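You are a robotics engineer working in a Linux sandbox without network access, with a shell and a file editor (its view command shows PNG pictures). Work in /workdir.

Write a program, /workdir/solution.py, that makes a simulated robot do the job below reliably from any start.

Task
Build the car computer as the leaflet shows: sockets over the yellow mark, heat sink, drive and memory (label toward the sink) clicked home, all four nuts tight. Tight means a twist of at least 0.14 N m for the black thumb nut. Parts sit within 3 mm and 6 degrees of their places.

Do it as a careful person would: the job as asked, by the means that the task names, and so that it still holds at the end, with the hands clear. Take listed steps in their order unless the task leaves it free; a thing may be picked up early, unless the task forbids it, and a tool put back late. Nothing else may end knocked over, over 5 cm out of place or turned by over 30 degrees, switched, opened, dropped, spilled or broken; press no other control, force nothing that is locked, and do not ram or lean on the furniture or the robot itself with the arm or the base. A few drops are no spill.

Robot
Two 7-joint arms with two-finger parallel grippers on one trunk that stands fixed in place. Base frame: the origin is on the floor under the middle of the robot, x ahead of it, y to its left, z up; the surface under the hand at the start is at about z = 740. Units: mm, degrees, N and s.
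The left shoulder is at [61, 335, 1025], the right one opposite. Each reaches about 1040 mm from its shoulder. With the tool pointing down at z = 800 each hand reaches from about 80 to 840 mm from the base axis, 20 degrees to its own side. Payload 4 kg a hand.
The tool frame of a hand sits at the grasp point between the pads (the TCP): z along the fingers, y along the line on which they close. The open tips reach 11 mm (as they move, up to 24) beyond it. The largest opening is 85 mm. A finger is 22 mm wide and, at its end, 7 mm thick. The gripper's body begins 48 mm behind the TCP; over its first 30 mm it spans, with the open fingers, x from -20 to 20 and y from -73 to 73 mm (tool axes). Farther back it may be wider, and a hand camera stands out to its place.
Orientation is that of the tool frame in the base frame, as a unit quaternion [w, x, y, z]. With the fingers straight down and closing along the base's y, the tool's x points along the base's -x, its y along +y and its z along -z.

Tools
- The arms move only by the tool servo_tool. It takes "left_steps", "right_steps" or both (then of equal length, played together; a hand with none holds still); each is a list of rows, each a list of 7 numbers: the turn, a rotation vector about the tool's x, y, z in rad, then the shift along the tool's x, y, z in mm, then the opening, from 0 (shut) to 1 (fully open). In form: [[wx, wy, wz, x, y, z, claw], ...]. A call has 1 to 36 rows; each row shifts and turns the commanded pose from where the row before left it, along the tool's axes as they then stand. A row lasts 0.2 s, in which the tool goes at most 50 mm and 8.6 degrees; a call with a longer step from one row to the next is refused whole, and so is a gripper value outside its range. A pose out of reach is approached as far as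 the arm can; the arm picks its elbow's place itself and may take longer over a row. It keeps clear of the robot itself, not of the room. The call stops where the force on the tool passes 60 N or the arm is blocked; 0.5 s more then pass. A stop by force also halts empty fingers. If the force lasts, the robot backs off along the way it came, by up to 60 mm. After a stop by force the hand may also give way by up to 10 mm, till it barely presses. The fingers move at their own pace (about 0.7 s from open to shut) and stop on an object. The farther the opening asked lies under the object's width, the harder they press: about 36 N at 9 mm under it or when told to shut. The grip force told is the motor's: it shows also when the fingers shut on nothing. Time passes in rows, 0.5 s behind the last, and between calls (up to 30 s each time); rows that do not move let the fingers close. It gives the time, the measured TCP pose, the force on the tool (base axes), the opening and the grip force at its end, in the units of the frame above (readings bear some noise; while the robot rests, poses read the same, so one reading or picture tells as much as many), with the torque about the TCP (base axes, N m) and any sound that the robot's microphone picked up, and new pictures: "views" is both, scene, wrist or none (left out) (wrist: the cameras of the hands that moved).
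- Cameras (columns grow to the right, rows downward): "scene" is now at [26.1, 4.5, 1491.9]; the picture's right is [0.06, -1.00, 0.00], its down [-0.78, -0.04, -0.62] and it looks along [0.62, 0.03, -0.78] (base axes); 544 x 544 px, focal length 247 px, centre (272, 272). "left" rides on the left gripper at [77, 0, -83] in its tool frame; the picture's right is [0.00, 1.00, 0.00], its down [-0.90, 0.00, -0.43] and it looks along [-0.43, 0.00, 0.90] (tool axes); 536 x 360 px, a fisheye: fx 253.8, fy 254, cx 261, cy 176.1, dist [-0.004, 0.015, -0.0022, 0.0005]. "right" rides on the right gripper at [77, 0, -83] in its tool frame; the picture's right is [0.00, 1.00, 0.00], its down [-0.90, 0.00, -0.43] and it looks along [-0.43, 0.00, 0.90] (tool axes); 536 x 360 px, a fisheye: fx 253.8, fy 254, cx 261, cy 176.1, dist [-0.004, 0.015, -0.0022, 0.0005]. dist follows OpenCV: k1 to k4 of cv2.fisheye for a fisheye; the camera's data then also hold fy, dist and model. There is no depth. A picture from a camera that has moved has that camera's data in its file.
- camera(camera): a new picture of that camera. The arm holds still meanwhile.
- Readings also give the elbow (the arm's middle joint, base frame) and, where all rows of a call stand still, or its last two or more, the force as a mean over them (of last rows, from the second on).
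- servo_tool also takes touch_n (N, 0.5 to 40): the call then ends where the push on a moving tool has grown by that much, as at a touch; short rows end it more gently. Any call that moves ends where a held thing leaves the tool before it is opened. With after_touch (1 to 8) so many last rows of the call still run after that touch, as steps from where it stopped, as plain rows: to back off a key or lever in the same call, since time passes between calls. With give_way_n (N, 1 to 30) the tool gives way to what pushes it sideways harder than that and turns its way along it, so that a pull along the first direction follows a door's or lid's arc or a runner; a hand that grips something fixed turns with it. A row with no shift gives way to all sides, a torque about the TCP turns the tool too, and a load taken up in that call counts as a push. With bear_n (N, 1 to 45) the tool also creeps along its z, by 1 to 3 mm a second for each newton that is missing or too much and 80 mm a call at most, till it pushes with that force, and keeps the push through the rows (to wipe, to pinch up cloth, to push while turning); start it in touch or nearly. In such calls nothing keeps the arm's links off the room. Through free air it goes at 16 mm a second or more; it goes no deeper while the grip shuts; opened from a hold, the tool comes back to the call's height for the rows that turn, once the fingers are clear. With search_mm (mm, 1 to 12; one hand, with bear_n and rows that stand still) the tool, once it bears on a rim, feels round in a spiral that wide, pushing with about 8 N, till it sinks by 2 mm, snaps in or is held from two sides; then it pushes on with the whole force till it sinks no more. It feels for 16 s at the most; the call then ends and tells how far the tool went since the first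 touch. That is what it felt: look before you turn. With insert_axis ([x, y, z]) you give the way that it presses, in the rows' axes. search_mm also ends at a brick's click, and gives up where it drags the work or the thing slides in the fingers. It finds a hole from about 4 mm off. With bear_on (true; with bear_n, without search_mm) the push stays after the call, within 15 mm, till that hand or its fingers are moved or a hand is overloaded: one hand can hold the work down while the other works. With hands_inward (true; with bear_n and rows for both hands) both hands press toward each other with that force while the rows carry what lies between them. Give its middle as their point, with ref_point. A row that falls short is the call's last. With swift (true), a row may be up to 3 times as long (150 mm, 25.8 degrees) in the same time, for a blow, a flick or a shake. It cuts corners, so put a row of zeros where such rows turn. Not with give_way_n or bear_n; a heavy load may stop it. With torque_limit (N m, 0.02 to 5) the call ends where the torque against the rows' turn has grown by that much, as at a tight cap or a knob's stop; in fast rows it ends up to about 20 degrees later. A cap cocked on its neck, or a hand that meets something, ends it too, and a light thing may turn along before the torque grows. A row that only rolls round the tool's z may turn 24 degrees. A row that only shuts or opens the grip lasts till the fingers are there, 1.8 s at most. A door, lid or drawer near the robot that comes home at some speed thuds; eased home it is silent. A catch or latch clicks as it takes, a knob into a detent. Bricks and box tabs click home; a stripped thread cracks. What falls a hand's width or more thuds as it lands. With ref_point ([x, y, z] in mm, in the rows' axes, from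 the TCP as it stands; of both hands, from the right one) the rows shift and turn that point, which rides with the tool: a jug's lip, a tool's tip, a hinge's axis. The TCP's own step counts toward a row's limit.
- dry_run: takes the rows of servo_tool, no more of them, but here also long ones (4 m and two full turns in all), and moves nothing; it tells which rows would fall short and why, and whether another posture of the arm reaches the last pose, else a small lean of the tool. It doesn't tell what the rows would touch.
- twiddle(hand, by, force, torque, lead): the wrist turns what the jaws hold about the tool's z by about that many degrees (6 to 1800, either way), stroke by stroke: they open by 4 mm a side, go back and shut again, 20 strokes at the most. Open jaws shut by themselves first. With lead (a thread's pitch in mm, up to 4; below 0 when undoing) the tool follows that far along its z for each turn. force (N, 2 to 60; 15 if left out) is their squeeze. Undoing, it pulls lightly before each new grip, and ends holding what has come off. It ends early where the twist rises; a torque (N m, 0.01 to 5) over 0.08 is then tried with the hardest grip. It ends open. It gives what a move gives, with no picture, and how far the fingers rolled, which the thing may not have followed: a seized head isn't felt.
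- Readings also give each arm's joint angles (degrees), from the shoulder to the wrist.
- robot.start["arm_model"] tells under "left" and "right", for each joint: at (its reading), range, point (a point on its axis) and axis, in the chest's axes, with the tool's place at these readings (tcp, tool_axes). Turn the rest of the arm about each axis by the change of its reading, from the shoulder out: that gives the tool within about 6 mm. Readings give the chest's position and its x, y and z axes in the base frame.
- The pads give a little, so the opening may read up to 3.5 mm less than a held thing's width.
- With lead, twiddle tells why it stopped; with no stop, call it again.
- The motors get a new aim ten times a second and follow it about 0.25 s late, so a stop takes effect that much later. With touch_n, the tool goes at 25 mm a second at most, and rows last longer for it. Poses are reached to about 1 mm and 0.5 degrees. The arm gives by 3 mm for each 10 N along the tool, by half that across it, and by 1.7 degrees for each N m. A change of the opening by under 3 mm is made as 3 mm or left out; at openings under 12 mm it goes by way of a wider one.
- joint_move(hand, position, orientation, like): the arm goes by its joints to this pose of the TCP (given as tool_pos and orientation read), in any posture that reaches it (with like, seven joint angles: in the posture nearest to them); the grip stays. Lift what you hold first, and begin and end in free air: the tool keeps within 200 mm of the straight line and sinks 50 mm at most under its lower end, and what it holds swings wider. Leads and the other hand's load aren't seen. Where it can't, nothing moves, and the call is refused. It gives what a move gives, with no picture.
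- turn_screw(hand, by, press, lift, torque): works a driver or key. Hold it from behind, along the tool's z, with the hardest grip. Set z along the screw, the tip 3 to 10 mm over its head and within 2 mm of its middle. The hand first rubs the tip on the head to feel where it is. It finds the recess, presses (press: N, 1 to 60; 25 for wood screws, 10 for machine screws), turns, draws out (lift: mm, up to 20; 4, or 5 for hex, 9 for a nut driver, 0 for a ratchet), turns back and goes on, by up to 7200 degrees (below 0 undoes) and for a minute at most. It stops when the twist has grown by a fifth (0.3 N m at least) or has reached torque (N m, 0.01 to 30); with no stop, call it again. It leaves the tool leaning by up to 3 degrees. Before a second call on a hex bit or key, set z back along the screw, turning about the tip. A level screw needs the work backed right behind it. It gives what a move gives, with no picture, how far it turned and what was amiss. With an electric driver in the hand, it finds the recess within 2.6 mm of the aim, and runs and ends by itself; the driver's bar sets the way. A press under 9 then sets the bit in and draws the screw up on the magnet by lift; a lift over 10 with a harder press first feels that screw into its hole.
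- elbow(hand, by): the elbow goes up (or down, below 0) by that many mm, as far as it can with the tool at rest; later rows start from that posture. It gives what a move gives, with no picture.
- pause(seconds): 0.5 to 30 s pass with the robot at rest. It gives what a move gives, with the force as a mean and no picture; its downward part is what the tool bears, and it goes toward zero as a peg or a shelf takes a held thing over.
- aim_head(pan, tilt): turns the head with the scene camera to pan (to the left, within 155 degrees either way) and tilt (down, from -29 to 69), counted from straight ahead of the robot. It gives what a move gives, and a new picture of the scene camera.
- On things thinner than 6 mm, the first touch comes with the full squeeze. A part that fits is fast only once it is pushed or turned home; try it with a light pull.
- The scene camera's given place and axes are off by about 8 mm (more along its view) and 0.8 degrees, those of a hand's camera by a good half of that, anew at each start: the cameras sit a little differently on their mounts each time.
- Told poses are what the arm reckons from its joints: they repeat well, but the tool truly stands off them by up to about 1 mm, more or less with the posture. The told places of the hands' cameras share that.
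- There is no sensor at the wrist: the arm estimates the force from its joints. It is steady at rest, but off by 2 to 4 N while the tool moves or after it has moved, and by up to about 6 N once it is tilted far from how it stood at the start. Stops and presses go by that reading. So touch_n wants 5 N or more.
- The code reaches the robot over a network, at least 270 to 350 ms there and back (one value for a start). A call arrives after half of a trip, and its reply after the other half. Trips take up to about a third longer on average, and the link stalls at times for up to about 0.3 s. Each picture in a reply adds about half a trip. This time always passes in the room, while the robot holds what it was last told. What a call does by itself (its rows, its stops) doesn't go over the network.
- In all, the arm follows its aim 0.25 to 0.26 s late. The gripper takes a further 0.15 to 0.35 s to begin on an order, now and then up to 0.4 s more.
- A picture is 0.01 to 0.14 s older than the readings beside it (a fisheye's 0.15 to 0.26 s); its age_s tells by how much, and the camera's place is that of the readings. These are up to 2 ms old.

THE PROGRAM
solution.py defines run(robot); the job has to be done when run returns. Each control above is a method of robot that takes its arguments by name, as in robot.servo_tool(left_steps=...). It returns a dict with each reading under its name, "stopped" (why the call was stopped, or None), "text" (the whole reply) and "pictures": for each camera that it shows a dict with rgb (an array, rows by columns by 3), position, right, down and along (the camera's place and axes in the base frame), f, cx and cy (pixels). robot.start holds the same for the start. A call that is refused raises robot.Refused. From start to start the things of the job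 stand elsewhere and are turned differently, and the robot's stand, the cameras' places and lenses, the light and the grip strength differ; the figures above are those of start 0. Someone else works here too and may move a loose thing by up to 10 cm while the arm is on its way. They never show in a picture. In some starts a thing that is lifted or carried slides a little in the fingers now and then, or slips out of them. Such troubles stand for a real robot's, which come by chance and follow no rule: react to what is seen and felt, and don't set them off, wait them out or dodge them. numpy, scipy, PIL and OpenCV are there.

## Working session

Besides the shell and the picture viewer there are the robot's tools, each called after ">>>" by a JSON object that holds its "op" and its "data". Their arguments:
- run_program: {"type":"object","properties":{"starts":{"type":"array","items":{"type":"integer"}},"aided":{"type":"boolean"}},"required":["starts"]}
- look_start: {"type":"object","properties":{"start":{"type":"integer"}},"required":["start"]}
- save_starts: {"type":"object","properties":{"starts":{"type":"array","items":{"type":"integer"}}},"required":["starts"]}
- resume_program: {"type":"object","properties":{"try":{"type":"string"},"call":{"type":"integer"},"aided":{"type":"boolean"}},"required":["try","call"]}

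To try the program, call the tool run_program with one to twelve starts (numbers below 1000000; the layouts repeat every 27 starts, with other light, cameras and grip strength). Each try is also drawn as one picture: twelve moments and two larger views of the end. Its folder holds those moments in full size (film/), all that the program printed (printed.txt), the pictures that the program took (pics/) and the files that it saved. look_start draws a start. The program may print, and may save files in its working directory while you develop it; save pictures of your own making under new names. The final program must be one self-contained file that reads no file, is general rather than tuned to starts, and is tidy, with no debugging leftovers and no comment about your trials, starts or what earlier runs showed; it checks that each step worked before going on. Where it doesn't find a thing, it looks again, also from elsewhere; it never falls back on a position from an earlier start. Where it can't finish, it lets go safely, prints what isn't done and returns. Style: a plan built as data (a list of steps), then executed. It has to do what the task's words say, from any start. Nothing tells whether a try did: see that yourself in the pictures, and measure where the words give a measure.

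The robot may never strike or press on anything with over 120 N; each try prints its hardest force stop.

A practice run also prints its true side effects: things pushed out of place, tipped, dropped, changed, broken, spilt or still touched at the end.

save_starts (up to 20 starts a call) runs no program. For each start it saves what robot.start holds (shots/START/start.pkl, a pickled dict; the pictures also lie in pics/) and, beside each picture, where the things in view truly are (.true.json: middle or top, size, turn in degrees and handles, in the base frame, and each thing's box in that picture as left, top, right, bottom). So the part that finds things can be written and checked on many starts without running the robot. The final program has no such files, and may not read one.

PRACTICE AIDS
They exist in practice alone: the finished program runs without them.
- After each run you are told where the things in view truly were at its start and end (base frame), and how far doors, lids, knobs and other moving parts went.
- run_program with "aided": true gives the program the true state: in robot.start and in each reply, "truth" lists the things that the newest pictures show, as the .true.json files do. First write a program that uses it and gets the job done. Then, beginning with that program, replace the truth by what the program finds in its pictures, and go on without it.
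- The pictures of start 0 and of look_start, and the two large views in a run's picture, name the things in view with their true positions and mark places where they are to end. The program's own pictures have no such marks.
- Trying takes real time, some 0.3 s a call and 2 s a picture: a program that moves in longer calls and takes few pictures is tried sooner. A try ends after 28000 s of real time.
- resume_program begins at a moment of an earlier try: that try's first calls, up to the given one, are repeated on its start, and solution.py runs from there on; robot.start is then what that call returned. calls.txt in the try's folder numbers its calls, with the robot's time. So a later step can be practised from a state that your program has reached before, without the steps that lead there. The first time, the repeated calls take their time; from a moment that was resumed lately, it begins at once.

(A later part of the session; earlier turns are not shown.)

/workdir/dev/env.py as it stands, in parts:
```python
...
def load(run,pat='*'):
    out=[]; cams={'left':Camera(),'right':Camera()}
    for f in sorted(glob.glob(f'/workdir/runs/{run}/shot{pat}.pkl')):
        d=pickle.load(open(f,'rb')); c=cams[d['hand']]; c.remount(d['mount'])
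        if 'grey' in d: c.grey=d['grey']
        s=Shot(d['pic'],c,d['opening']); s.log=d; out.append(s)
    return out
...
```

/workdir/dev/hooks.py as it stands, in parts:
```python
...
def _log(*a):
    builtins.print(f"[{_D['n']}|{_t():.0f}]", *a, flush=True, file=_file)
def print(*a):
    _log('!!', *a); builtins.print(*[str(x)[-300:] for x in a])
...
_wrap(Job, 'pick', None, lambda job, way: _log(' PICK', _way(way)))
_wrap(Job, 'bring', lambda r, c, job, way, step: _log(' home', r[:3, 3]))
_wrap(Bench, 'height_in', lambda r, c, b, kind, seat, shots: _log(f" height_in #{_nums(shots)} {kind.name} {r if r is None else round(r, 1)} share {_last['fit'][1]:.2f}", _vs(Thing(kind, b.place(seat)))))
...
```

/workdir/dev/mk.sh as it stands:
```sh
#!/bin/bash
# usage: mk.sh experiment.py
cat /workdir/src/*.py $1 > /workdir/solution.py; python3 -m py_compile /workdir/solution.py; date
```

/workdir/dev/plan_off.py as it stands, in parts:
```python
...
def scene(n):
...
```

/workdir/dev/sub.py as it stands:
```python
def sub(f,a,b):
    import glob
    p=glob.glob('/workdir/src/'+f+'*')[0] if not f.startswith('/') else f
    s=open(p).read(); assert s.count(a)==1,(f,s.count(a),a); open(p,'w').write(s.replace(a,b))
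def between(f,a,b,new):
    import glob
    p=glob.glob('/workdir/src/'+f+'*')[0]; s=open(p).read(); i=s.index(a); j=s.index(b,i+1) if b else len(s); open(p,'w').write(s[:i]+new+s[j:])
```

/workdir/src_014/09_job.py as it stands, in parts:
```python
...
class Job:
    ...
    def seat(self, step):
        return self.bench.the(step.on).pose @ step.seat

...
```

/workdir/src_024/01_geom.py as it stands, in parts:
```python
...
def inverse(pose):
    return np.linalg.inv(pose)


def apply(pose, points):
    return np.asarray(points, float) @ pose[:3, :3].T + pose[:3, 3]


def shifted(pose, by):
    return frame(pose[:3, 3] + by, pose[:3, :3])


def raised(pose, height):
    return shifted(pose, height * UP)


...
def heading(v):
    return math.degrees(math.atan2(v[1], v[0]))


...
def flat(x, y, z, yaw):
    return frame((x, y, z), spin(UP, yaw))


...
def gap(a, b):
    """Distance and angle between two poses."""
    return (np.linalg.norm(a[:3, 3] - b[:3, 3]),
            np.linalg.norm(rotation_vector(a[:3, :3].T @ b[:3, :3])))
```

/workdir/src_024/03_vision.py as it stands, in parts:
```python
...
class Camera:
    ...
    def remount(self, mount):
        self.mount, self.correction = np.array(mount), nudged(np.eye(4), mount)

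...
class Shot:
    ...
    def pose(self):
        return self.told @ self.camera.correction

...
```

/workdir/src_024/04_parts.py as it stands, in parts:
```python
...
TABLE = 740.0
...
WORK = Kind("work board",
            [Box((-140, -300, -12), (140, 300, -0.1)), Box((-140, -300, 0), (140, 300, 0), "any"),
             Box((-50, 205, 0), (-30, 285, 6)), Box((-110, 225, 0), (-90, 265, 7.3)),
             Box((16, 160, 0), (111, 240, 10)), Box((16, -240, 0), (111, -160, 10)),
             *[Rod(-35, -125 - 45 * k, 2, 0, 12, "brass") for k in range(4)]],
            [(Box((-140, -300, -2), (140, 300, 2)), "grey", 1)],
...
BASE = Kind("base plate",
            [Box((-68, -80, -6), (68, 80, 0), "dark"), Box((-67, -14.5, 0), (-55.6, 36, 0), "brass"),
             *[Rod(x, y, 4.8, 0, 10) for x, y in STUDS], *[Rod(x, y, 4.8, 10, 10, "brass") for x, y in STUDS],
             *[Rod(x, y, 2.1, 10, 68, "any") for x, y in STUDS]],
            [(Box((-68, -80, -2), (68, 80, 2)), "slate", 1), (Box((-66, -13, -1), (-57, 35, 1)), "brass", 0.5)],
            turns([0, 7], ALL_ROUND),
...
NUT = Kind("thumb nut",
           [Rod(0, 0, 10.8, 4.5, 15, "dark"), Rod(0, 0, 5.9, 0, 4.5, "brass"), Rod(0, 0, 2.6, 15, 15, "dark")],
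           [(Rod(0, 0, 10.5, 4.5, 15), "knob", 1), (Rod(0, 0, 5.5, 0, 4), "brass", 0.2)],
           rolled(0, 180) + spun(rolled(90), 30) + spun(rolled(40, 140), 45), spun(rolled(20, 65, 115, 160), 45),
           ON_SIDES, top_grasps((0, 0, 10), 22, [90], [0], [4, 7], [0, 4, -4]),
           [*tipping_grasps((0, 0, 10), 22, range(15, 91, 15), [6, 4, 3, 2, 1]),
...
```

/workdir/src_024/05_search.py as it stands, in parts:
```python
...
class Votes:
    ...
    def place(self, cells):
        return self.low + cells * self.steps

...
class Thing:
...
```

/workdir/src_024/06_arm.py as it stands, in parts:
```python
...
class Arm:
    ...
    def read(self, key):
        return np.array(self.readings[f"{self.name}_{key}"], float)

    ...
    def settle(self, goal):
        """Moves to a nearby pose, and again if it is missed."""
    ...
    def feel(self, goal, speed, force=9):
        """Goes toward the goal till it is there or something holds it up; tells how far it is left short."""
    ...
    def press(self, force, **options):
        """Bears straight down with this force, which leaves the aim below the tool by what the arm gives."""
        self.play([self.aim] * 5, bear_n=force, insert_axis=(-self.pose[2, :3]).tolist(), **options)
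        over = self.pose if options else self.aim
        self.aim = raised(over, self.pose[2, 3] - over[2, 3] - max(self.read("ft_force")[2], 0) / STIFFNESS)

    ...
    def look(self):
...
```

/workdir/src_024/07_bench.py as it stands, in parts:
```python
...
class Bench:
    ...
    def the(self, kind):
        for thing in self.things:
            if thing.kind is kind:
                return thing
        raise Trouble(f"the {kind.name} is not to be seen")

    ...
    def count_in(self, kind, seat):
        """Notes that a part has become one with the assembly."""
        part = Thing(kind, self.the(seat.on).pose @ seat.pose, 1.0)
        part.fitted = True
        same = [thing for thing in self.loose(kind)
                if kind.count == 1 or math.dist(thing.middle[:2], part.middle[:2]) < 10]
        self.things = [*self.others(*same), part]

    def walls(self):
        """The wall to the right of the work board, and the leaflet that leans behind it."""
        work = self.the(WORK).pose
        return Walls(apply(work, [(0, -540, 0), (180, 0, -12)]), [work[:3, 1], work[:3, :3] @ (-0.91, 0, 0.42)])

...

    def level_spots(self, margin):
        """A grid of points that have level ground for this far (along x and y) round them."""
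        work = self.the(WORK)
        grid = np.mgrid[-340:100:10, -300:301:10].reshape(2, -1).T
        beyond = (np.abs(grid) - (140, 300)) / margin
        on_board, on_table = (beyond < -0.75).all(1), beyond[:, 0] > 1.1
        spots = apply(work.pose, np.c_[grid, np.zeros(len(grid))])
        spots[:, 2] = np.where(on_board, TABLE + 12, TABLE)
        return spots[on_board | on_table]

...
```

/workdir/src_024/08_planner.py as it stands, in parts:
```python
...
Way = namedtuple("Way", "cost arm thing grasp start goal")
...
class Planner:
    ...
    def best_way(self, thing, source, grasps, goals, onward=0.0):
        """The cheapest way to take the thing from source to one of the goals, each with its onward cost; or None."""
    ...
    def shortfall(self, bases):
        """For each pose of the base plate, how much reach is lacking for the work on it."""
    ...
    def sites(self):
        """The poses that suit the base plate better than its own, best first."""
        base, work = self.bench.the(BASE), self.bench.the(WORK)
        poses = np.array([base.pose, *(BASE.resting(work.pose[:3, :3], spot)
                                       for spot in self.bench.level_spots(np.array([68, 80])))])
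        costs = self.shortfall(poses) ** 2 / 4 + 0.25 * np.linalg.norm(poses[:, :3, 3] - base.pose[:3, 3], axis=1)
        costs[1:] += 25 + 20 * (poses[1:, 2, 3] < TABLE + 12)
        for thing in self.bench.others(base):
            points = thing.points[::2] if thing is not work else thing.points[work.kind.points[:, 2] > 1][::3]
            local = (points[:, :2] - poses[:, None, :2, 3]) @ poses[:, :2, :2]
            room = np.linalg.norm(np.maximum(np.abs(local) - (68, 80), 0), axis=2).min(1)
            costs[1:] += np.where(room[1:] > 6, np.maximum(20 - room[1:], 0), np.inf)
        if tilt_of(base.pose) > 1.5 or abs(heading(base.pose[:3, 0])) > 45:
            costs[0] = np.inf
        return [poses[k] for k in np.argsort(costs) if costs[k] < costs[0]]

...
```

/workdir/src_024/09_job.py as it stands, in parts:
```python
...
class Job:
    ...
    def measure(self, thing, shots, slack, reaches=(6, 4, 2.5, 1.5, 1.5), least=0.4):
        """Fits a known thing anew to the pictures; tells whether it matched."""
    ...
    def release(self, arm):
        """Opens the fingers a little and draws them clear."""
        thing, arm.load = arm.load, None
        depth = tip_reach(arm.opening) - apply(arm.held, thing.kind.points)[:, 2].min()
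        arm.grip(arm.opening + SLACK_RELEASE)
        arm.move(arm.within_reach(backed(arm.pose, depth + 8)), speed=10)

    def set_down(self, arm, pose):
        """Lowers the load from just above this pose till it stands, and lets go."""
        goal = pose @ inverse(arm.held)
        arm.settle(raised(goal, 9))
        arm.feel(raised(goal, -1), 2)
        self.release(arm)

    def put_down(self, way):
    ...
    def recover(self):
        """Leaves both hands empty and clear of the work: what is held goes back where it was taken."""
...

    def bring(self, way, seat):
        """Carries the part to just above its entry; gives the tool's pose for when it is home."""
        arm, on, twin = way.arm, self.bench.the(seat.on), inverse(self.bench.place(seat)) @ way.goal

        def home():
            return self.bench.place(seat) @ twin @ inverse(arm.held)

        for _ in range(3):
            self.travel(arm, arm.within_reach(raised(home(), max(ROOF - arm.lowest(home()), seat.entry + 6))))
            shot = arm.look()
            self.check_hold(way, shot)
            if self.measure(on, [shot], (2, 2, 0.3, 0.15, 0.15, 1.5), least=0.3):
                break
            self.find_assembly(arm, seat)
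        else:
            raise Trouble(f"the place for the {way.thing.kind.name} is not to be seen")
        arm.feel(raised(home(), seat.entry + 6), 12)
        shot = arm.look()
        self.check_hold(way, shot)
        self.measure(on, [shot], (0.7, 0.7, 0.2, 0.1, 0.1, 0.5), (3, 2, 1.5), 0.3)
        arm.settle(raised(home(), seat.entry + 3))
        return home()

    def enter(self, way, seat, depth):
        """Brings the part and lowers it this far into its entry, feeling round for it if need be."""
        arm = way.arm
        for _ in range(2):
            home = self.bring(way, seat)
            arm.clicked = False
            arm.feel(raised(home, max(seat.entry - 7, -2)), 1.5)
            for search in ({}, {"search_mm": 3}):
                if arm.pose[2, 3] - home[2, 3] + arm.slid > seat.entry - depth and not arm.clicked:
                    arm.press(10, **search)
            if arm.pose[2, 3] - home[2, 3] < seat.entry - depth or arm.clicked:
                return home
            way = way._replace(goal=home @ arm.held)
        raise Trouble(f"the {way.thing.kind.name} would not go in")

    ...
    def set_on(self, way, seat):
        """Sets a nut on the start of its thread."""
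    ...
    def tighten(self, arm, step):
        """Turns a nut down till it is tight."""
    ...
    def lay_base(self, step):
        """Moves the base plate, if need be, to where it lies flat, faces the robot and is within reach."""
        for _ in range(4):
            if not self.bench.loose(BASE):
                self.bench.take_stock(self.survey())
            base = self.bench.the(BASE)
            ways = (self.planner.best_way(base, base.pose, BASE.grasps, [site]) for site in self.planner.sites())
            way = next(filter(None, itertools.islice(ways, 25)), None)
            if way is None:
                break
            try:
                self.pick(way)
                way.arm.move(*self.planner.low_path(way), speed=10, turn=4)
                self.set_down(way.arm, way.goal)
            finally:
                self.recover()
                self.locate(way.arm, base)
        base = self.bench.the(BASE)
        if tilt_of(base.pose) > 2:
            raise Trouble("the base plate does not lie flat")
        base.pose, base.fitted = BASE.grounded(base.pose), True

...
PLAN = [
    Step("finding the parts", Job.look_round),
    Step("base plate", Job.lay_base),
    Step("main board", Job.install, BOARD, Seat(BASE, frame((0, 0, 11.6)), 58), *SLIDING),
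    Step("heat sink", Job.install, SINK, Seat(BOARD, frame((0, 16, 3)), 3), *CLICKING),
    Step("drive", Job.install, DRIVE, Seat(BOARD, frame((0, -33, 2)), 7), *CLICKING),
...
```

>>> {"op": "resume_program", "data": {"try": "024_start200", "call": 91, "aided": true}}

```text
start 200: the program ran to its end; ended at 182 s after 5 calls; force stops 0; side effects: cc base is still touched; picture: runs/028_start200/film.png
truly, at the start (base frame, mm): computer base plate middle [638.0, -28.0, 789.0], turned -90.0 degrees; main board middle [722.0, 172.0, 771.0], turned -90.0 degrees; top plate with fan middle [723.0, -228.0, 771.0], turned -90.0 degrees; brass spacer middle [549.0, -28.0, 774.0], turned 18.0 degrees; brass spacer middle [625.0, -303.0, 774.0], turned -97.0 degrees; brass spacer middle [482.0, -233.0, 762.0], turned -34.0 degrees; brass spacer middle [491.0, -145.0, 762.0], turned -170.0 degrees; blue heat sink middle [472.0, 204.0, 753.0], turned 139.0 degrees; blue memory card middle [618.0, 217.0, 768.0], turned -90.0 degrees; red flash drive middle [558.0, 217.0, 771.0], turned -90.0 degrees; black thumb nut middle [482.0, -104.0, 747.0], turned -29.0 degrees; black thumb nut middle [538.0, -113.0, 759.0], turned -132.0 degrees; black thumb nut middle [536.0, -253.0, 759.0], turned 159.0 degrees; black thumb nut middle [519.0, -346.0, 747.0], turned 2.0 degrees; grey work board middle [658.0, -28.0, 753.0], turned -90.0 degrees; green work shorts middle [632.0, 431.0, 773.0], its own corners (two of the hem, then the upper outer ends) [[622.0, 385.0, 741.0], [751.0, 394.0, 741.0], [750.0, 499.0, 745.0], [602.0, 524.0, 742.0]], the middle of its top edge [708.0, 451.0, 741.0], 18% lying open
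truly, at the end (base frame, mm): computer base plate middle [644.0, -4.0, 801.0], turned -97.0 degrees; main board middle [723.0, 172.0, 771.0], turned -90.0 degrees; top plate with fan middle [723.0, -228.0, 771.0], turned -90.0 degrees; brass spacer middle [549.0, -28.0, 774.0], turned 18.0 degrees; brass spacer middle [625.0, -303.0, 774.0], turned -97.0 degrees; brass spacer middle [482.0, -233.0, 762.0], turned -34.0 degrees; brass spacer middle [491.0, -145.0, 762.0], turned -170.0 degrees; blue heat sink middle [472.0, 204.0, 753.0], turned 139.0 degrees; blue memory card middle [618.0, 217.0, 768.0], turned -90.0 degrees; red flash drive middle [558.0, 217.0, 771.0], turned -90.0 degrees; black thumb nut middle [482.0, -104.0, 747.0], turned -29.0 degrees; black thumb nut middle [587.0, -152.0, 759.0], turned -131.0 degrees; black thumb nut middle [536.0, -253.0, 759.0], turned 159.0 degrees; black thumb nut middle [519.0, -346.0, 747.0], turned 2.0 degrees; grey work board middle [658.0, -28.0, 753.0], turned -90.0 degrees; computer leaflet middle [919.0, -91.0, 873.0], turned -90.0 degrees
[591.7, -53.3, 816.0] [0.002, 0.941, -0.338, 0.001] [-9.5, 0.4, 9.3] [0.23, 0.01, 0.07] 4.5 34.6 [33.1, 59.6, -6.5, 51.8, 5.8, 68.6, 0.9] None
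('computer base plate', [642.0, -5.0, 789.0], -98.0, 0, [752.0, 826.0])
[591.7, -53.3, 816.0] [-6.9, -1.0, 1.8] [0.19, 0.0, 0.09]
('computer base plate', [642.0, -5.0, 789.0], -98.0, 0, [752.0, 826.0])
[592.6, -53.6, 817.0] [-3.8, -2.7, -3.9] [0.02, -0.13, 0.0]
('computer base plate', [642.0, -5.0, 790.0], -97.0, 0, [752.0, 827.0])
[594.2, -52.0, 821.8] [-0.1, -1.4, -7.9] [-0.24, 0.42, -0.11]
('computer base plate', [644.0, -4.0, 793.0], -97.0, 2, [753.0, 833.0])
[594.6, -52.3, 829.9] [-0.7, -1.1, -7.5] [-0.12, 0.24, 0.02]
('computer base plate', [644.0, -4.0, 802.0], -97.0, 1, [763.0, 841.0])
```

```bash
cd /workdir && cat > /tmp/s.py <<'EOF'
exec(open('/workdir/dev/plan_off.py').read().split("if __name__")[0])
for n in range(27):
    sc=scene(n); B=sc.bench; P=sc.planner if hasattr(sc,'planner') else sc
    base,work=B.the(BASE),B.the(WORK)
    for a in P.arms: a.walls=B.walls()
    ways=(P.best_way(base,base.pose,BASE.grasps,[s]) for s in P.sites()); way=next(filter(None,itertools.islice(ways,25)),None)
    g=way.goal if way else base.pose
    c=apply(inverse(work.pose)@g,BASE.solids[0].corners()); b=(np.abs(c[:,:2])-(140,300)).max(1)
    print(n,'work',work.pose[:2,3].round(),'base',base.pose[:3,3].round(),round(heading(base.pose[:3,0])),'->',g[:3,3].round() if way else 'stay','brink',round(max(-b.max(),b.min())),'lack',P.shortfall(g[None]).round())
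EOF
python3 /tmp/s.py > /tmp/before.txt 2>&1
cat > /tmp/e.py <<'EOF'
exec(open('/workdir/dev/sub.py').read())
sub('07', '''    def level_spots(self, margin):''', '''    def brink(self, base):
        """How far the base plate at this pose keeps from the work board's edge; below 0 it reaches across it."""
        corners = apply(inverse(self.the(WORK).pose) @ base, BASE.solids[0].corners())
        beyond = (np.abs(corners[:, :2]) - (140, 300)).max(1)
        return max(-beyond.max(), beyond.min())

    def level_spots(self, margin):''')
sub('07', 'on_board, on_table = (beyond < -0.75).all(1), beyond[:, 0] > 1.1', 'on_board, on_table = (beyond < -1).all(1), beyond[:, 0] > 1.1')
sub('08', '''        costs[1:] += 25 + 20 * (poses[1:, 2, 3] < TABLE + 12)
''', '''        costs[1:] += 25 + 20 * (poses[1:, 2, 3] < TABLE + 12)
        brinks = np.array([self.bench.brink(pose) for pose in poses])  # with a corner in the air it would rock
        costs += np.where(brinks > -4, np.maximum(10 - brinks, 0), np.inf)
''')
sub('09', '''        arm.settle(raised(goal, 9))
        arm.feel(raised(goal, -1), 2)
        self.release(arm)
''', '''        if arm.feel(raised(goal, 9), 4) < 2:
            arm.settle(raised(goal, 9))
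            arm.feel(raised(goal, -1), 2)
        self.release(arm)
''')
sub('09', '''    def enter(self, way, seat, depth):''', '''    def astray(self, arm, seat):
        """Whether a new picture shows the load beside its seat."""
        self.measure(self.bench.the(seat.on), [arm.look()], (3, 3, 0.5, 0.5, 0.5, 2), (12, 8, 5, 3, 1.5), 0.3)
        return math.dist(arm.load.pose[:2, 3], self.bench.place(seat)[:2, 3]) > 5

    def enter(self, way, seat, depth):''')
sub('09', '''            for search in ({}, {"search_mm": 3}):
                if arm.pose[2, 3] - home[2, 3] + arm.slid > seat.entry - depth and not arm.clicked:
                    arm.press(10, **search)
            if arm.pose[2, 3] - home[2, 3] < seat.entry - depth or arm.clicked:
                return home
''', '''            level, astray = home[2, 3] + seat.entry - depth, False
            for search in ({}, {"search_mm": 3}):
                if arm.pose[2, 3] + arm.slid > level and not arm.clicked:
                    arm.press(10, **search)
                    astray = search and self.astray(arm, seat)
            if arm.clicked or (arm.pose[2, 3] < level and not astray):
                return home
''')
sub('09', 'Moves the base plate, if need be, to where it lies flat, faces the robot and is within reach.', 'Moves the base plate, if need be, to where it lies firm and flat, faces the robot and is within reach.')
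EOF
python3 /tmp/e.py; dev/mk.sh; python3 /tmp/s.py > /tmp/after.txt 2>&1; paste -d'|' /tmp/before.txt <(sed 's/.*->//' /tmp/after.txt)
```

```text
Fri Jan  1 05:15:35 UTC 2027
0 work [658.  22.] base [638.  22. 758.] 0 -> stay brink 52 lack [4.]| stay brink 52 lack [4.]
1 work [727. -62.] base [678. -69. 758.] 118 -> [647.   8. 758.] brink -8 lack [6.]| [507. -52. 746.] brink 12 lack [0.]
2 work [615.  17.] base [594.  17. 758.] -1 -> stay brink 51 lack [0.]| stay brink 51 lack [0.]
3 work [608.  22.] base [588.  22. 758.] 0 -> stay brink 52 lack [0.]| stay brink 52 lack [0.]
4 work [671. -84.] base [648. -83. 758.] -1 -> [453.  40. 746.] brink 12 lack [0.]| [453.  40. 746.] brink 12 lack [0.]
5 work [608.  22.] base [588.  22. 758.] 0 -> stay brink 52 lack [0.]| stay brink 52 lack [0.]
6 work [608.  22.] base [588.  22. 758.] 0 -> stay brink 52 lack [0.]| stay brink 52 lack [0.]
7 work [608.  22.] base [588.  22. 758.] 0 -> stay brink 52 lack [0.]| stay brink 52 lack [0.]
8 work [608.  22.] base [588.  22. 758.] 0 -> stay brink 52 lack [0.]| stay brink 52 lack [0.]
9 work [608.  22.] base [588.  22. 758.] 0 -> stay brink 52 lack [0.]| stay brink 52 lack [0.]
10 work [708.  22.] base [676.  26. 758.] 83 -> [638.  12. 758.] brink 2 lack [0.]| [638.  12. 758.] brink 2 lack [0.]
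11 work [658. -28.] base [638. -28. 758.] 0 -> [638.   2. 758.] brink 52 lack [3.]| [638.   2. 758.] brink 52 lack [3.]
12 work [658.  22.] base [638.  22. 758.] 0 -> stay brink 52 lack [4.]| stay brink 52 lack [4.]
13 work [658.  22.] base [638.  22. 758.] 0 -> stay brink 52 lack [4.]| stay brink 52 lack [4.]
14 work [660. -28.] base [640. -28. 758.] 0 -> [620. -18. 758.] brink 32 lack [0.]| [620. -18. 758.] brink 32 lack [0.]
15 work [608.  22.] base [588.  22. 758.] 0 -> stay brink 52 lack [0.]| stay brink 52 lack [0.]
16 work [615.  12.] base [596.  12. 758.] 0 -> stay brink 53 lack [0.]| stay brink 53 lack [0.]
17 work [708.  22.] base [688.  22. 758.] 0 -> [638.  12. 758.] brink 2 lack [0.]| [638.  12. 758.] brink 2 lack [0.]
18 work [608.  22.] base [588.  22. 758.] 0 -> stay brink 52 lack [0.]| stay brink 52 lack [0.]
19 work [608.  22.] base [599.   8. 758.] 178 -> [598.  12. 758.] brink 62 lack [0.]| [598.  12. 758.] brink 62 lack [0.]
20 work [608.  22.] base [459.  31. 757.] 7 -> [528.  32. 758.] brink -8 lack [0.]| [548.  32. 758.] brink 12 lack [0.]
21 work [616.  13.] base [594.  13. 758.] 1 -> stay brink 51 lack [0.]| stay brink 51 lack [0.]
22 work [658. -28.] base [638. -28. 758.] 0 -> [628. -18. 758.] brink 42 lack [3.]| [628. -18. 758.] brink 42 lack [3.]
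23 work [708. -78.] base [688. -78. 758.] 0 -> [488.   2. 746.] brink 12 lack [0.]| [488.   2. 746.] brink 12 lack [0.]
24 work [608.  22.] base [588.  22. 758.] 0 -> stay brink 52 lack [0.]| stay brink 52 lack [0.]
25 work [658. -78.] base [607. -83. 758.] -109 -> [598. -68. 758.] brink 12 lack [1.]| [598. -68. 758.] brink 12 lack [1.]
26 work [658. -28.] base [638. -28. 758.] 0 -> [638.   2. 758.] brink 52 lack [2.]| [638.   2. 758.] brink 52 lack [2.]
```

```bash
cd /workdir && python3 - <<'EOF'
exec(open('/workdir/dev/sub.py').read())
sub('09', "astray = search and self.astray(arm, seat)", "astray = bool(search) and self.astray(arm, seat)")
EOF
cat > dev/x_peek.py <<'EOF'


def run(robot):
    job = Job(robot); arm = job.arms[1]; arm.claw = 0.0; arm.width = 22.0
    arm.camera.remount([2.35, 2.06, 2.64, -0.19, -0.29, 0.3])
    B = job.bench
    base = Thing(BASE, flat(521.6, 22.2, 758, 9.6), 1); base.fitted = True
    B.things = [Thing(WORK, flat(608, 22, 752, 0), 1), base]
    steps = {s.name: s for s in PLAN}
    for n in ('main board', 'top plate', 'nut 1', 'nut 2'): B.count_in(steps[n].kind, steps[n].seat)
    for a in job.arms: a.walls = B.walls()
    g = NUT.grasps[0]; arm.held = arm.gripped = inverse(g.pose)
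    nut = Thing(NUT, arm.pose @ arm.held, 1); B.things.append(nut); arm.load = nut
    step = steps['nut 3']; job.origin = flat(480, -325, 740, 50)
    goal = B.place(step.seat); goal = min(goal @ NUT.twins, key=lambda p: gap(p, nut.pose)[1])
    way = Way(0, arm, nut, g, job.origin, goal)
    old = Job.astray
    def astray(j, a, seat):
        r = old(j, a, seat); print('astray', r, math.dist(a.load.pose[:2, 3], B.place(seat)[:2, 3]), a.pose[:3, 3]); return r
    Job.astray = astray
    try:
        job.set_on(way, step.seat); print('set on', arm.pose[:3, 3])
        job.tighten(arm, step); print('tight', job.rolled)
    except Trouble as e:
        print('trouble', e); job.recover()
EOF
dev/mk.sh "dev/hooks.py dev/x_peek.py"
```

```text
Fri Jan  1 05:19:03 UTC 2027
```

>>> {"op": "resume_program", "data": {"try": "024_start209", "call": 449, "aided": true}}

```text
start 209: the program ran to its end; ended at 1415 s after 19 calls; force stops 0; side effects: none; picture: runs/029_start209/film.png
truly, at the start (base frame, mm): computer base plate middle [459.0, 31.0, 786.0], turned -83.0 degrees; main board middle [672.0, 222.0, 771.0], turned -90.0 degrees; top plate with fan middle [673.0, -178.0, 771.0], turned -90.0 degrees; brass spacer middle [596.0, -83.0, 774.0], turned -73.0 degrees; brass spacer middle [507.0, -156.0, 774.0], turned 180.0 degrees; brass spacer middle [491.0, -123.0, 774.0], turned 102.0 degrees; brass spacer middle [561.0, -270.0, 774.0], turned 29.0 degrees; blue heat sink middle [433.0, 203.0, 753.0], turned -46.0 degrees; blue memory card middle [568.0, 267.0, 768.0], turned -90.0 degrees; red flash drive middle [508.0, 267.0, 771.0], turned -90.0 degrees; black thumb nut middle [538.0, -112.0, 759.0], turned -10.0 degrees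; black thumb nut middle [435.0, -142.0, 747.0], turned -164.0 degrees; black thumb nut middle [466.0, -295.0, 751.0], turned 144.0 degrees; black thumb nut middle [481.0, -325.0, 747.0], turned 138.0 degrees; grey work board middle [608.0, 22.0, 753.0], turned -90.0 degrees; green work shorts middle [582.0, 481.0, 773.0], its own corners (two of the hem, then the upper outer ends) [[572.0, 435.0, 741.0], [701.0, 444.0, 741.0], [700.0, 548.0, 745.0], [552.0, 574.0, 742.0]], the middle of its top edge [658.0, 501.0, 741.0], 18% lying open
truly, at the end (base frame, mm): computer base plate middle [521.0, 23.0, 789.0], turned -80.0 degrees; main board middle [521.0, 22.0, 777.0], turned -80.0 degrees; top plate with fan middle [521.0, 23.0, 823.0], turned -80.0 degrees; brass spacer middle [555.0, 83.0, 792.0], turned 83.0 degrees; brass spacer middle [468.0, 69.0, 792.0], turned 64.0 degrees; blue heat sink middle [519.0, 38.0, 785.0], turned -80.0 degrees; black thumb nut middle [555.0, 83.0, 825.0], turned -37.0 degrees; black thumb nut middle [573.0, -23.0, 825.0], turned -175.0 degrees; black thumb nut middle [468.0, 68.0, 825.0], turned -166.0 degrees; grey work board middle [608.0, 22.0, 753.0], turned -90.0 degrees; green work shorts middle [582.0, 481.0, 773.0], its own corners (two of the hem, then the upper outer ends) [[572.0, 435.0, 741.0], [701.0, 444.0, 741.0], [700.0, 548.0, 745.0], [552.0, 574.0, 742.0]], the middle of its top edge [658.0, 501.0, 741.0], 18% lying open; computer leaflet middle [878.0, 12.0, 873.0], turned -90.0 degrees
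set on [467.5  68.3 850.8]
tight 2139.0
```

```bash
cd /workdir && python3 - <<'EOF'
p='/workdir/dev/x_peek.py'; s=open(p).read()
s=s.replace("    try:\n        job.set_on", """    bring = Job.bring; offs = [(2.8, 0, 0)]
    def off(j, w, seat):
        home = bring(j, w, seat)
        if offs:
            home = shifted(home, offs.pop()); w.arm.settle(raised(home, seat.entry + 3))
        return home
    Job.bring = off
    try:
        job.set_on""")
open(p,'w').write(s)
EOF
dev/mk.sh "dev/hooks.py dev/x_peek.py"
```

```text
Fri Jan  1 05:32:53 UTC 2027
```

>>> {"op": "resume_program", "data": {"try": "024_start209", "call": 449, "aided": true}}

```text
start 209: the program ran to its end; ended at 1272 s after 28 calls; force stops 0; side effects: none; picture: runs/030_start209/film.png
truly, at the start (base frame, mm): computer base plate middle [459.0, 31.0, 786.0], turned -83.0 degrees; main board middle [672.0, 222.0, 771.0], turned -90.0 degrees; top plate with fan middle [673.0, -178.0, 771.0], turned -90.0 degrees; brass spacer middle [596.0, -83.0, 774.0], turned -73.0 degrees; brass spacer middle [507.0, -156.0, 774.0], turned 180.0 degrees; brass spacer middle [491.0, -123.0, 774.0], turned 102.0 degrees; brass spacer middle [561.0, -270.0, 774.0], turned 29.0 degrees; blue heat sink middle [433.0, 203.0, 753.0], turned -46.0 degrees; blue memory card middle [568.0, 267.0, 768.0], turned -90.0 degrees; red flash drive middle [508.0, 267.0, 771.0], turned -90.0 degrees; black thumb nut middle [538.0, -112.0, 759.0], turned -10.0 degrees; black thumb nut middle [435.0, -142.0, 747.0], turned -164.0 degrees; black thumb nut middle [466.0, -295.0, 751.0], turned 144.0 degrees; black thumb nut middle [481.0, -325.0, 747.0], turned 138.0 degrees; grey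 work board middle [608.0, 22.0, 753.0], turned -90.0 degrees; green work shorts middle [582.0, 481.0, 773.0], its own corners (two of the hem, then the upper outer ends) [[572.0, 435.0, 741.0], [701.0, 444.0, 741.0], [700.0, 548.0, 745.0], [552.0, 574.0, 742.0]], the middle of its top edge [658.0, 501.0, 741.0], 18% lying open
truly, at the end (base frame, mm): computer base plate middle [520.0, 23.0, 789.0], turned -80.0 degrees; main board middle [521.0, 23.0, 777.0], turned -80.0 degrees; top plate with fan middle [521.0, 23.0, 824.0], turned -80.0 degrees; brass spacer middle [573.0, -22.0, 792.0], turned -20.0 degrees; brass spacer middle [554.0, 84.0, 792.0], turned 83.0 degrees; brass spacer middle [468.0, 69.0, 792.0], turned 64.0 degrees; blue heat sink middle [518.0, 39.0, 785.0], turned -80.0 degrees; blue memory card middle [560.0, 29.0, 786.0], turned -80.0 degrees; red flash drive middle [527.0, -10.0, 789.0], turned -81.0 degrees; black thumb nut middle [555.0, 84.0, 825.0], turned -37.0 degrees; black thumb nut middle [573.0, -23.0, 825.0], turned -175.0 degrees; black thumb nut middle [466.0, -295.0, 751.0], turned 144.0 degrees; black thumb nut middle [480.0, -324.0, 747.0], turned 132.0 degrees; green work shorts middle [582.0, 481.0, 773.0], its own corners (two of the hem, then the upper outer ends) [[572.0, 435.0, 741.0], [701.0, 444.0, 741.0], [700.0, 548.0, 745.0], [552.0, 574.0, 742.0]], the middle of its top edge [658.0, 501.0, 741.0], 18% lying open; grey work board middle [608.0, 22.0, 753.0], turned -90.0 degrees
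astray True 10.728225295378477 [476.2  63.4 848.2]
astray True 8.308854345920434 [471.5  76.4 847.7]
trouble the thumb nut would not go in
```

```bash
cd /workdir; dev/mk.sh; cut -c1-250 runs/030_start209/log.txt | grep -v TEXT; grep TEXT runs/030_start209/log.txt | cut -c1-420
```

```text
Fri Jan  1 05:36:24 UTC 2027
[1|1211]   r servo 2 [469.3  68.8 876.8] j[15. 64. -5.] l0 e1321 F [-0.4  0.3 -0.9] w22.0 
[2|1211]  hold #0 share 0.02 change [-0.1  0.3  0. ] [ 0.  0. -0.] total [-0.1  0.3  0. ] [ 0.  0. -0.]  vs[-1,1,0 y-136.0 T0]
[2|1211]  measure #0 top plate True share 0.73 moved [-0.3  0.6 -0. ] 0.2deg -> (521.3,22.8,817.6 y9.6 t0.2)  vs[-1,-0,-1 y-80.0 T0]
[3|1213]   r servo 2 touch_n=9 [468.6  68.7 860.2] j[15. 62. -5.] l0 e1316 F [ 0.4 -0.4  1.5] w22.0 
[4|1213]  hold #1 share 0.05 change [ 0.  -0.2  0. ] [-0.4 -0.   0. ] total [-0.   0.1  0. ] [-0.3 -0.   0. ]  vs[-1,0,-0 y-136.0 T0]
[4|1213]  measure #1 top plate True share 0.74 moved [-0.3 -0.6 -0.1] 0.2deg -> (521.0,22.2,817.5 y9.8 t0.1)  vs[-1,-1,-1 y-80.0 T0]
[5|1215]   r servo 1 [468.   67.9 857.3] j[15. 63. -5.] l1 e1312 F [-0.8  1.   0.5] w22.0 
[5|1215]  home [468.6  68.1 845.8]
[6|1216]   r servo 1 [471.3  68.2 857.3] j[15. 63. -4.] l1 e1311 F [0.2 1.1 0.5] w22.0 
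[7|1219]   r servo 7 touch_n=9 [470.5  68.7 852.3] j[15. 62. -5.] l0 e1310 F [-0.3  0.   2. ] w22.0 stopped in row 7 (right hand): TOUCH; the commanded pose now lies on the row's line, as far along as the tool 
[8|1220]   r servo 4 touch_n=9 [470.9  69.2 852.1] j[15. 62. -4.] l0 e1310 F [-1.8  0.1  9. ] w22.0 
[9|1222]   r servo 5 bear_n=10 [471.4  69.2 852.1] j[15. 62. -4.] l0 e1310 F [-1.8  0.2  9.1] w22.0 
[10|1237]   r servo 5 bear_n=10 search_mm=3 [475.9  63.3 848.3] j[15. 59. -3.] l1 e1313 F [-1.3  1.3  1.9] w21.6 stopped in row 5 (right hand): it sank and bears again, or is held from two sides; the commanded pose is now t
[11|1237]  measure #2 top plate True share 0.82 moved [-1.1  1.4  0.5] 0.5deg -> (519.9,23.6,818.1 y9.4 t0.4)  vs[-0,-0,-1 y-80.0 T1]
[11|1237] !! astray True 10.728225295378477 [476.2  63.4 848.2]
[12|1239]   r servo 3 [472.   68.  877.6] j[14. 65. -4.] l0 e1320 F [0.3 0.5 0.5] w21.6 
[13|1239]  hold #3 share 0.05 change [0.1 0.2 0. ] [ 0.2  0.  -0. ] total [0.  0.3 0. ] [-0.1 -0.  -0. ]  vs[-0,0,-0 y-137.0 T1]
[13|1239]  measure #3 top plate True share 0.69 moved [ 1.3 -0.9 -0.1] 0.3deg -> (521.2,22.8,817.5 y9.6 t0.2)  vs[0,-0,-1 y-80.0 T0]
[14|1241]   r servo 2 touch_n=9 [472.5  67.6 859.7] j[14. 63. -4.] l0 e1314 F [0.9 0.9 1.1] w21.6 
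[15|1241]  hold #4 share 0.10 change [-0.  -0.3 -0. ] [-0.2  0.   0. ] total [-0.  0.  0.] [-0.3  0.  -0. ]  vs[-1,-0,-0 y-137.0 T1]
[15|1241]  measure #4 top plate True share 0.68 moved [ 0.1 -0.1 -0. ] 0.1deg -> (521.2,22.6,817.6 y9.5 t0.1)  vs[0,-0,-1 y-80.0 T0]
[16|1243]   r servo 1 [472.7  67.  857.5] j[14. 62. -4.] l0 e1313 F [-0.6  0.8  2. ] w21.6 
[16|1243]  home [472.6  66.9 845.8]
[17|1245]   r servo 7 touch_n=9 [472.4  67.7 852.1] j[14. 62. -4.] l0 e1311 F [-2.5 -1.4  8.1] w21.6 
[18|1247]   r servo 5 bear_n=10 [472.5  67.7 852.1] j[15. 61. -4.] l0 e1311 F [-2.2 -2.3 10.9] w21.6 
[19|1256]   r servo 5 bear_n=10 search_mm=3 [471.1  76.1 847.8] j[15. 61. -5.] l1 e1309 F [ 1.4 -1.1  8.3] w21.6 
[20|1256]  measure #5 top plate True share 0.91 moved [-1.3  0.8  0.2] 0.6deg -> (519.9,23.4,817.8 y9.7 t0.6)  vs[1,-1,-1 y-80.0 T2]
[20|1256] !! astray True 8.308854345920434 [471.5  76.4 847.7]
[20|1256] !! trouble the thumb nut would not go in
[20|1256]  recover
[21|1261]   r servo 22 [ 477.4 -326.9  788.7] j[ -6.  34. -35.] l1 e1363 F [ 0.3 -0.8  0.7] w21.6 
[22|1263]   r servo 3 touch_n=9 [ 480.2 -324.3  778. ] j[ -6.  31. -35.] l0 e1357 F [ 0.3 -0.3  1.1] w21.6 
[23|1264]   r servo 1 [ 480.  -324.7  777.8] j[ -6.  31. -35.] l0 e1357 F [ 0.3 -0.3  1. ] w21.6 
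[24|1266]   r servo 6 touch_n=9 [ 480.3 -324.6  767.7] j[ -6.  30. -35.] l0 e1351 F [-0.7  1.2  2.7] w21.6 
[25|1267]   r servo 1 [ 480.2 -324.7  767.7] j[ -6.  30. -35.] l0 e1351 F [-0.7  1.2  1.6] w30.4 
[26|1268]   r servo 2 [ 480.2 -324.2  788.2] j[ -6.  33. -35.] l0 e1362 F [0.7 0.1 0.5] w30.4 
[27|1270]   r servo 1 [ 480.3 -324.2  787.7] j[ -6.  33. -35.] l0 e1362 F [0.7 0.1 0.4] w30.4 
[28|1272]   r servo 6 [ 480.7 -324.4  827.9] j[ -5.  39. -36.] l0 e1382 F [-0.9  0.1  0.1] w30.4 
[10|1237]      TEXT [ 33.7  47.  -18.   75.1  15.1  59.4  -2.9] ["right joints allow a turn about the tool's z of: [220.0, -210.0]", 'the right tool went since the first touch: [4.5, -6.1, -3.9]']
[19|1256]      TEXT [ 36.1  47.8 -16.9  73.3  15.1  60.6  -4.8] ["right joints allow a turn about the tool's z of: [210.0, -210.0]", 'the right tool went since the first touch: [-1.4, 8.1, -4.3]']
```

```bash
cd /workdir && python3 - <<'EOF'
exec(open('/workdir/dev/sub.py').read())
sub('09', '''    def bring(self, way, seat):
        """Carries the part to just above its entry; gives the tool's pose for when it is home."""
        arm, on, twin = way.arm, self.bench.the(seat.on), inverse(self.bench.place(seat)) @ way.goal
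''', '''    def bring(self, way, seat, twin):
        """Carries the part to just above its entry; gives the tool's pose for when it is home."""
        arm, on = way.arm, self.bench.the(seat.on)
''')
sub('09', '''        arm = way.arm
        for _ in range(2):
            home = self.bring(way, seat)
''', '''        arm, twin = way.arm, inverse(self.bench.place(seat)) @ way.goal
        for _ in range(3):
            home = self.bring(way, seat, twin)
''')
sub('09', '''            way = way._replace(goal=home @ arm.held)
''', '')
sub('/workdir/dev/hooks.py', "lambda r, c, job, way, step: _log(' home'", "lambda r, c, job, *a: _log(' home'")
sub('/workdir/dev/x_peek.py', "def off(j, w, seat):\n        home = bring(j, w, seat)", "def off(j, w, seat, twin):\n        home = bring(j, w, seat, twin)")
EOF
dev/mk.sh "dev/hooks.py dev/x_peek.py"; grep -n -A22 "def astray" src/09_job.py
```

```text
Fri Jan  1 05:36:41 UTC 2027
254:    def astray(self, arm, seat):
255-        """Whether a new picture shows the load beside its seat."""
256-        self.measure(self.bench.the(seat.on), [arm.look()], (3, 3, 0.5, 0.5, 0.5, 2), (12, 8, 5, 3, 1.5), 0.3)
257-        return math.dist(arm.load.pose[:2, 3], self.bench.place(seat)[:2, 3]) > 5
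258-
259-    def enter(self, way, seat, depth):
260-        """Brings the part and lowers it this far into its entry, feeling round for it if need be."""
261-        arm, twin = way.arm, inverse(self.bench.place(seat)) @ way.goal
262-        for _ in range(3):
263-            home = self.bring(way, seat, twin)
264-            arm.clicked = False
265-            arm.feel(raised(home, max(seat.entry - 7, -2)), 1.5)
266-            level, astray = home[2, 3] + seat.entry - depth, False
267-            for search in ({}, {"search_mm": 3}):
268-                if arm.pose[2, 3] + arm.slid > level and not arm.clicked:
269-                    arm.press(10, **search)
270-                    astray = bool(search) and self.astray(arm, seat)
271-            if arm.clicked or (arm.pose[2, 3] < level and not astray):
272-                return home
273-        raise Trouble(f"the {way.thing.kind.name} would not go in")
274-
275-    def slide_on(self, way, seat):
276-        """Lowers a part over the studs, or into its holder."""
```

>>> {"op": "resume_program", "data": {"try": "024_start209", "call": 449, "aided": true}}

```text
start 209: the program ran to its end; ended at 1451 s after 31 calls; force stops 0; side effects: none; picture: runs/031_start209/film.png
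truly, at the start (base frame, mm): computer base plate middle [459.0, 31.0, 786.0], turned -83.0 degrees; main board middle [672.0, 222.0, 771.0], turned -90.0 degrees; top plate with fan middle [673.0, -178.0, 771.0], turned -90.0 degrees; brass spacer middle [596.0, -83.0, 774.0], turned -73.0 degrees; brass spacer middle [507.0, -156.0, 774.0], turned 180.0 degrees; brass spacer middle [491.0, -123.0, 774.0], turned 102.0 degrees; brass spacer middle [561.0, -270.0, 774.0], turned 29.0 degrees; blue heat sink middle [433.0, 203.0, 753.0], turned -46.0 degrees; blue memory card middle [568.0, 267.0, 768.0], turned -90.0 degrees; red flash drive middle [508.0, 267.0, 771.0], turned -90.0 degrees; black thumb nut middle [538.0, -112.0, 759.0], turned -10.0 degrees; black thumb nut middle [435.0, -142.0, 747.0], turned -164.0 degrees; black thumb nut middle [466.0, -295.0, 751.0], turned 144.0 degrees; black thumb nut middle [481.0, -325.0, 747.0], turned 138.0 degrees; grey work board middle [608.0, 22.0, 753.0], turned -90.0 degrees; green work shorts middle [582.0, 481.0, 773.0], its own corners (two of the hem, then the upper outer ends) [[572.0, 435.0, 741.0], [701.0, 444.0, 741.0], [700.0, 548.0, 745.0], [552.0, 574.0, 742.0]], the middle of its top edge [658.0, 501.0, 741.0], 18% lying open
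truly, at the end (base frame, mm): computer base plate middle [520.0, 23.0, 789.0], turned -81.0 degrees; main board middle [520.0, 23.0, 777.0], turned -81.0 degrees; top plate with fan middle [521.0, 23.0, 823.0], turned -81.0 degrees; brass spacer middle [555.0, 84.0, 792.0], turned 82.0 degrees; brass spacer middle [468.0, 70.0, 792.0], turned 64.0 degrees; blue heat sink middle [518.0, 39.0, 785.0], turned -81.0 degrees; black thumb nut middle [555.0, 84.0, 825.0], turned -37.0 degrees; black thumb nut middle [572.0, -23.0, 825.0], turned -175.0 degrees; black thumb nut middle [466.0, -295.0, 751.0], turned 144.0 degrees; black thumb nut middle [468.0, 70.0, 825.0], turned -168.0 degrees; grey work board middle [608.0, 22.0, 753.0], turned -90.0 degrees; green work shorts middle [582.0, 481.0, 773.0], its own corners (two of the hem, then the upper outer ends) [[572.0, 435.0, 741.0], [701.0, 444.0, 741.0], [700.0, 548.0, 745.0], [552.0, 574.0, 742.0]], the middle of its top edge [658.0, 501.0, 741.0], 18% lying open; computer leaflet middle [878.0, 12.0, 873.0], turned -90.0 degrees
astray True 7.948080522047743 [471.5  76.7 847.8]
set on [467.7  69.9 849.7]
tight 2172.0
```

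```bash
cd /workdir && dev/mk.sh && awk 'length>120' solution.py; grep -c "development hooks" solution.py; md5sum solution.py; cp solution.py dev/solution_032.py; rm -rf src_032; cp -r src src_032; (python3 dev/kin_off.py 1 10 17 20 | cut -c1-200) & python3 dev/kin_off.py 4 23 25 0 | cut -c1-200; wait
```

```text
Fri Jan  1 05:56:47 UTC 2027
0
baf6c17f84e6f5b927489a23b44350ad  solution.py
4 room 67 (nut 4) lim 16 j6 25 elbow 1136 rows 1995 swings 3 [] missed [] []
23 room 82 (nut 1) lim 2 j6 32 elbow 1161 rows 2165 swings 5 [] missed [] []
25 room 210 (spacer 1) lim 3 j6 35 elbow 1069 rows 2087 swings 4 [] missed [] []
0 room 28 (finding the parts) lim 3 j6 39 elbow 1185 rows 1674 swings 2 [] missed [] []
1 room 125 (nut 4) lim 3 j6 26 elbow 1140 rows 2175 swings 1 [] missed [] []
10 room 61 (finding the parts) lim 3 j6 27 elbow 1064 rows 2025 swings 4 [] missed [] []
17 room 59 (spacer 2) lim 3 j6 39 elbow 1158 rows 1904 swings 6 [] missed [] []
20 room 40 (nut 4) lim 3 j6 27 elbow 1174 rows 1922 swings 8 [] missed [] []
```

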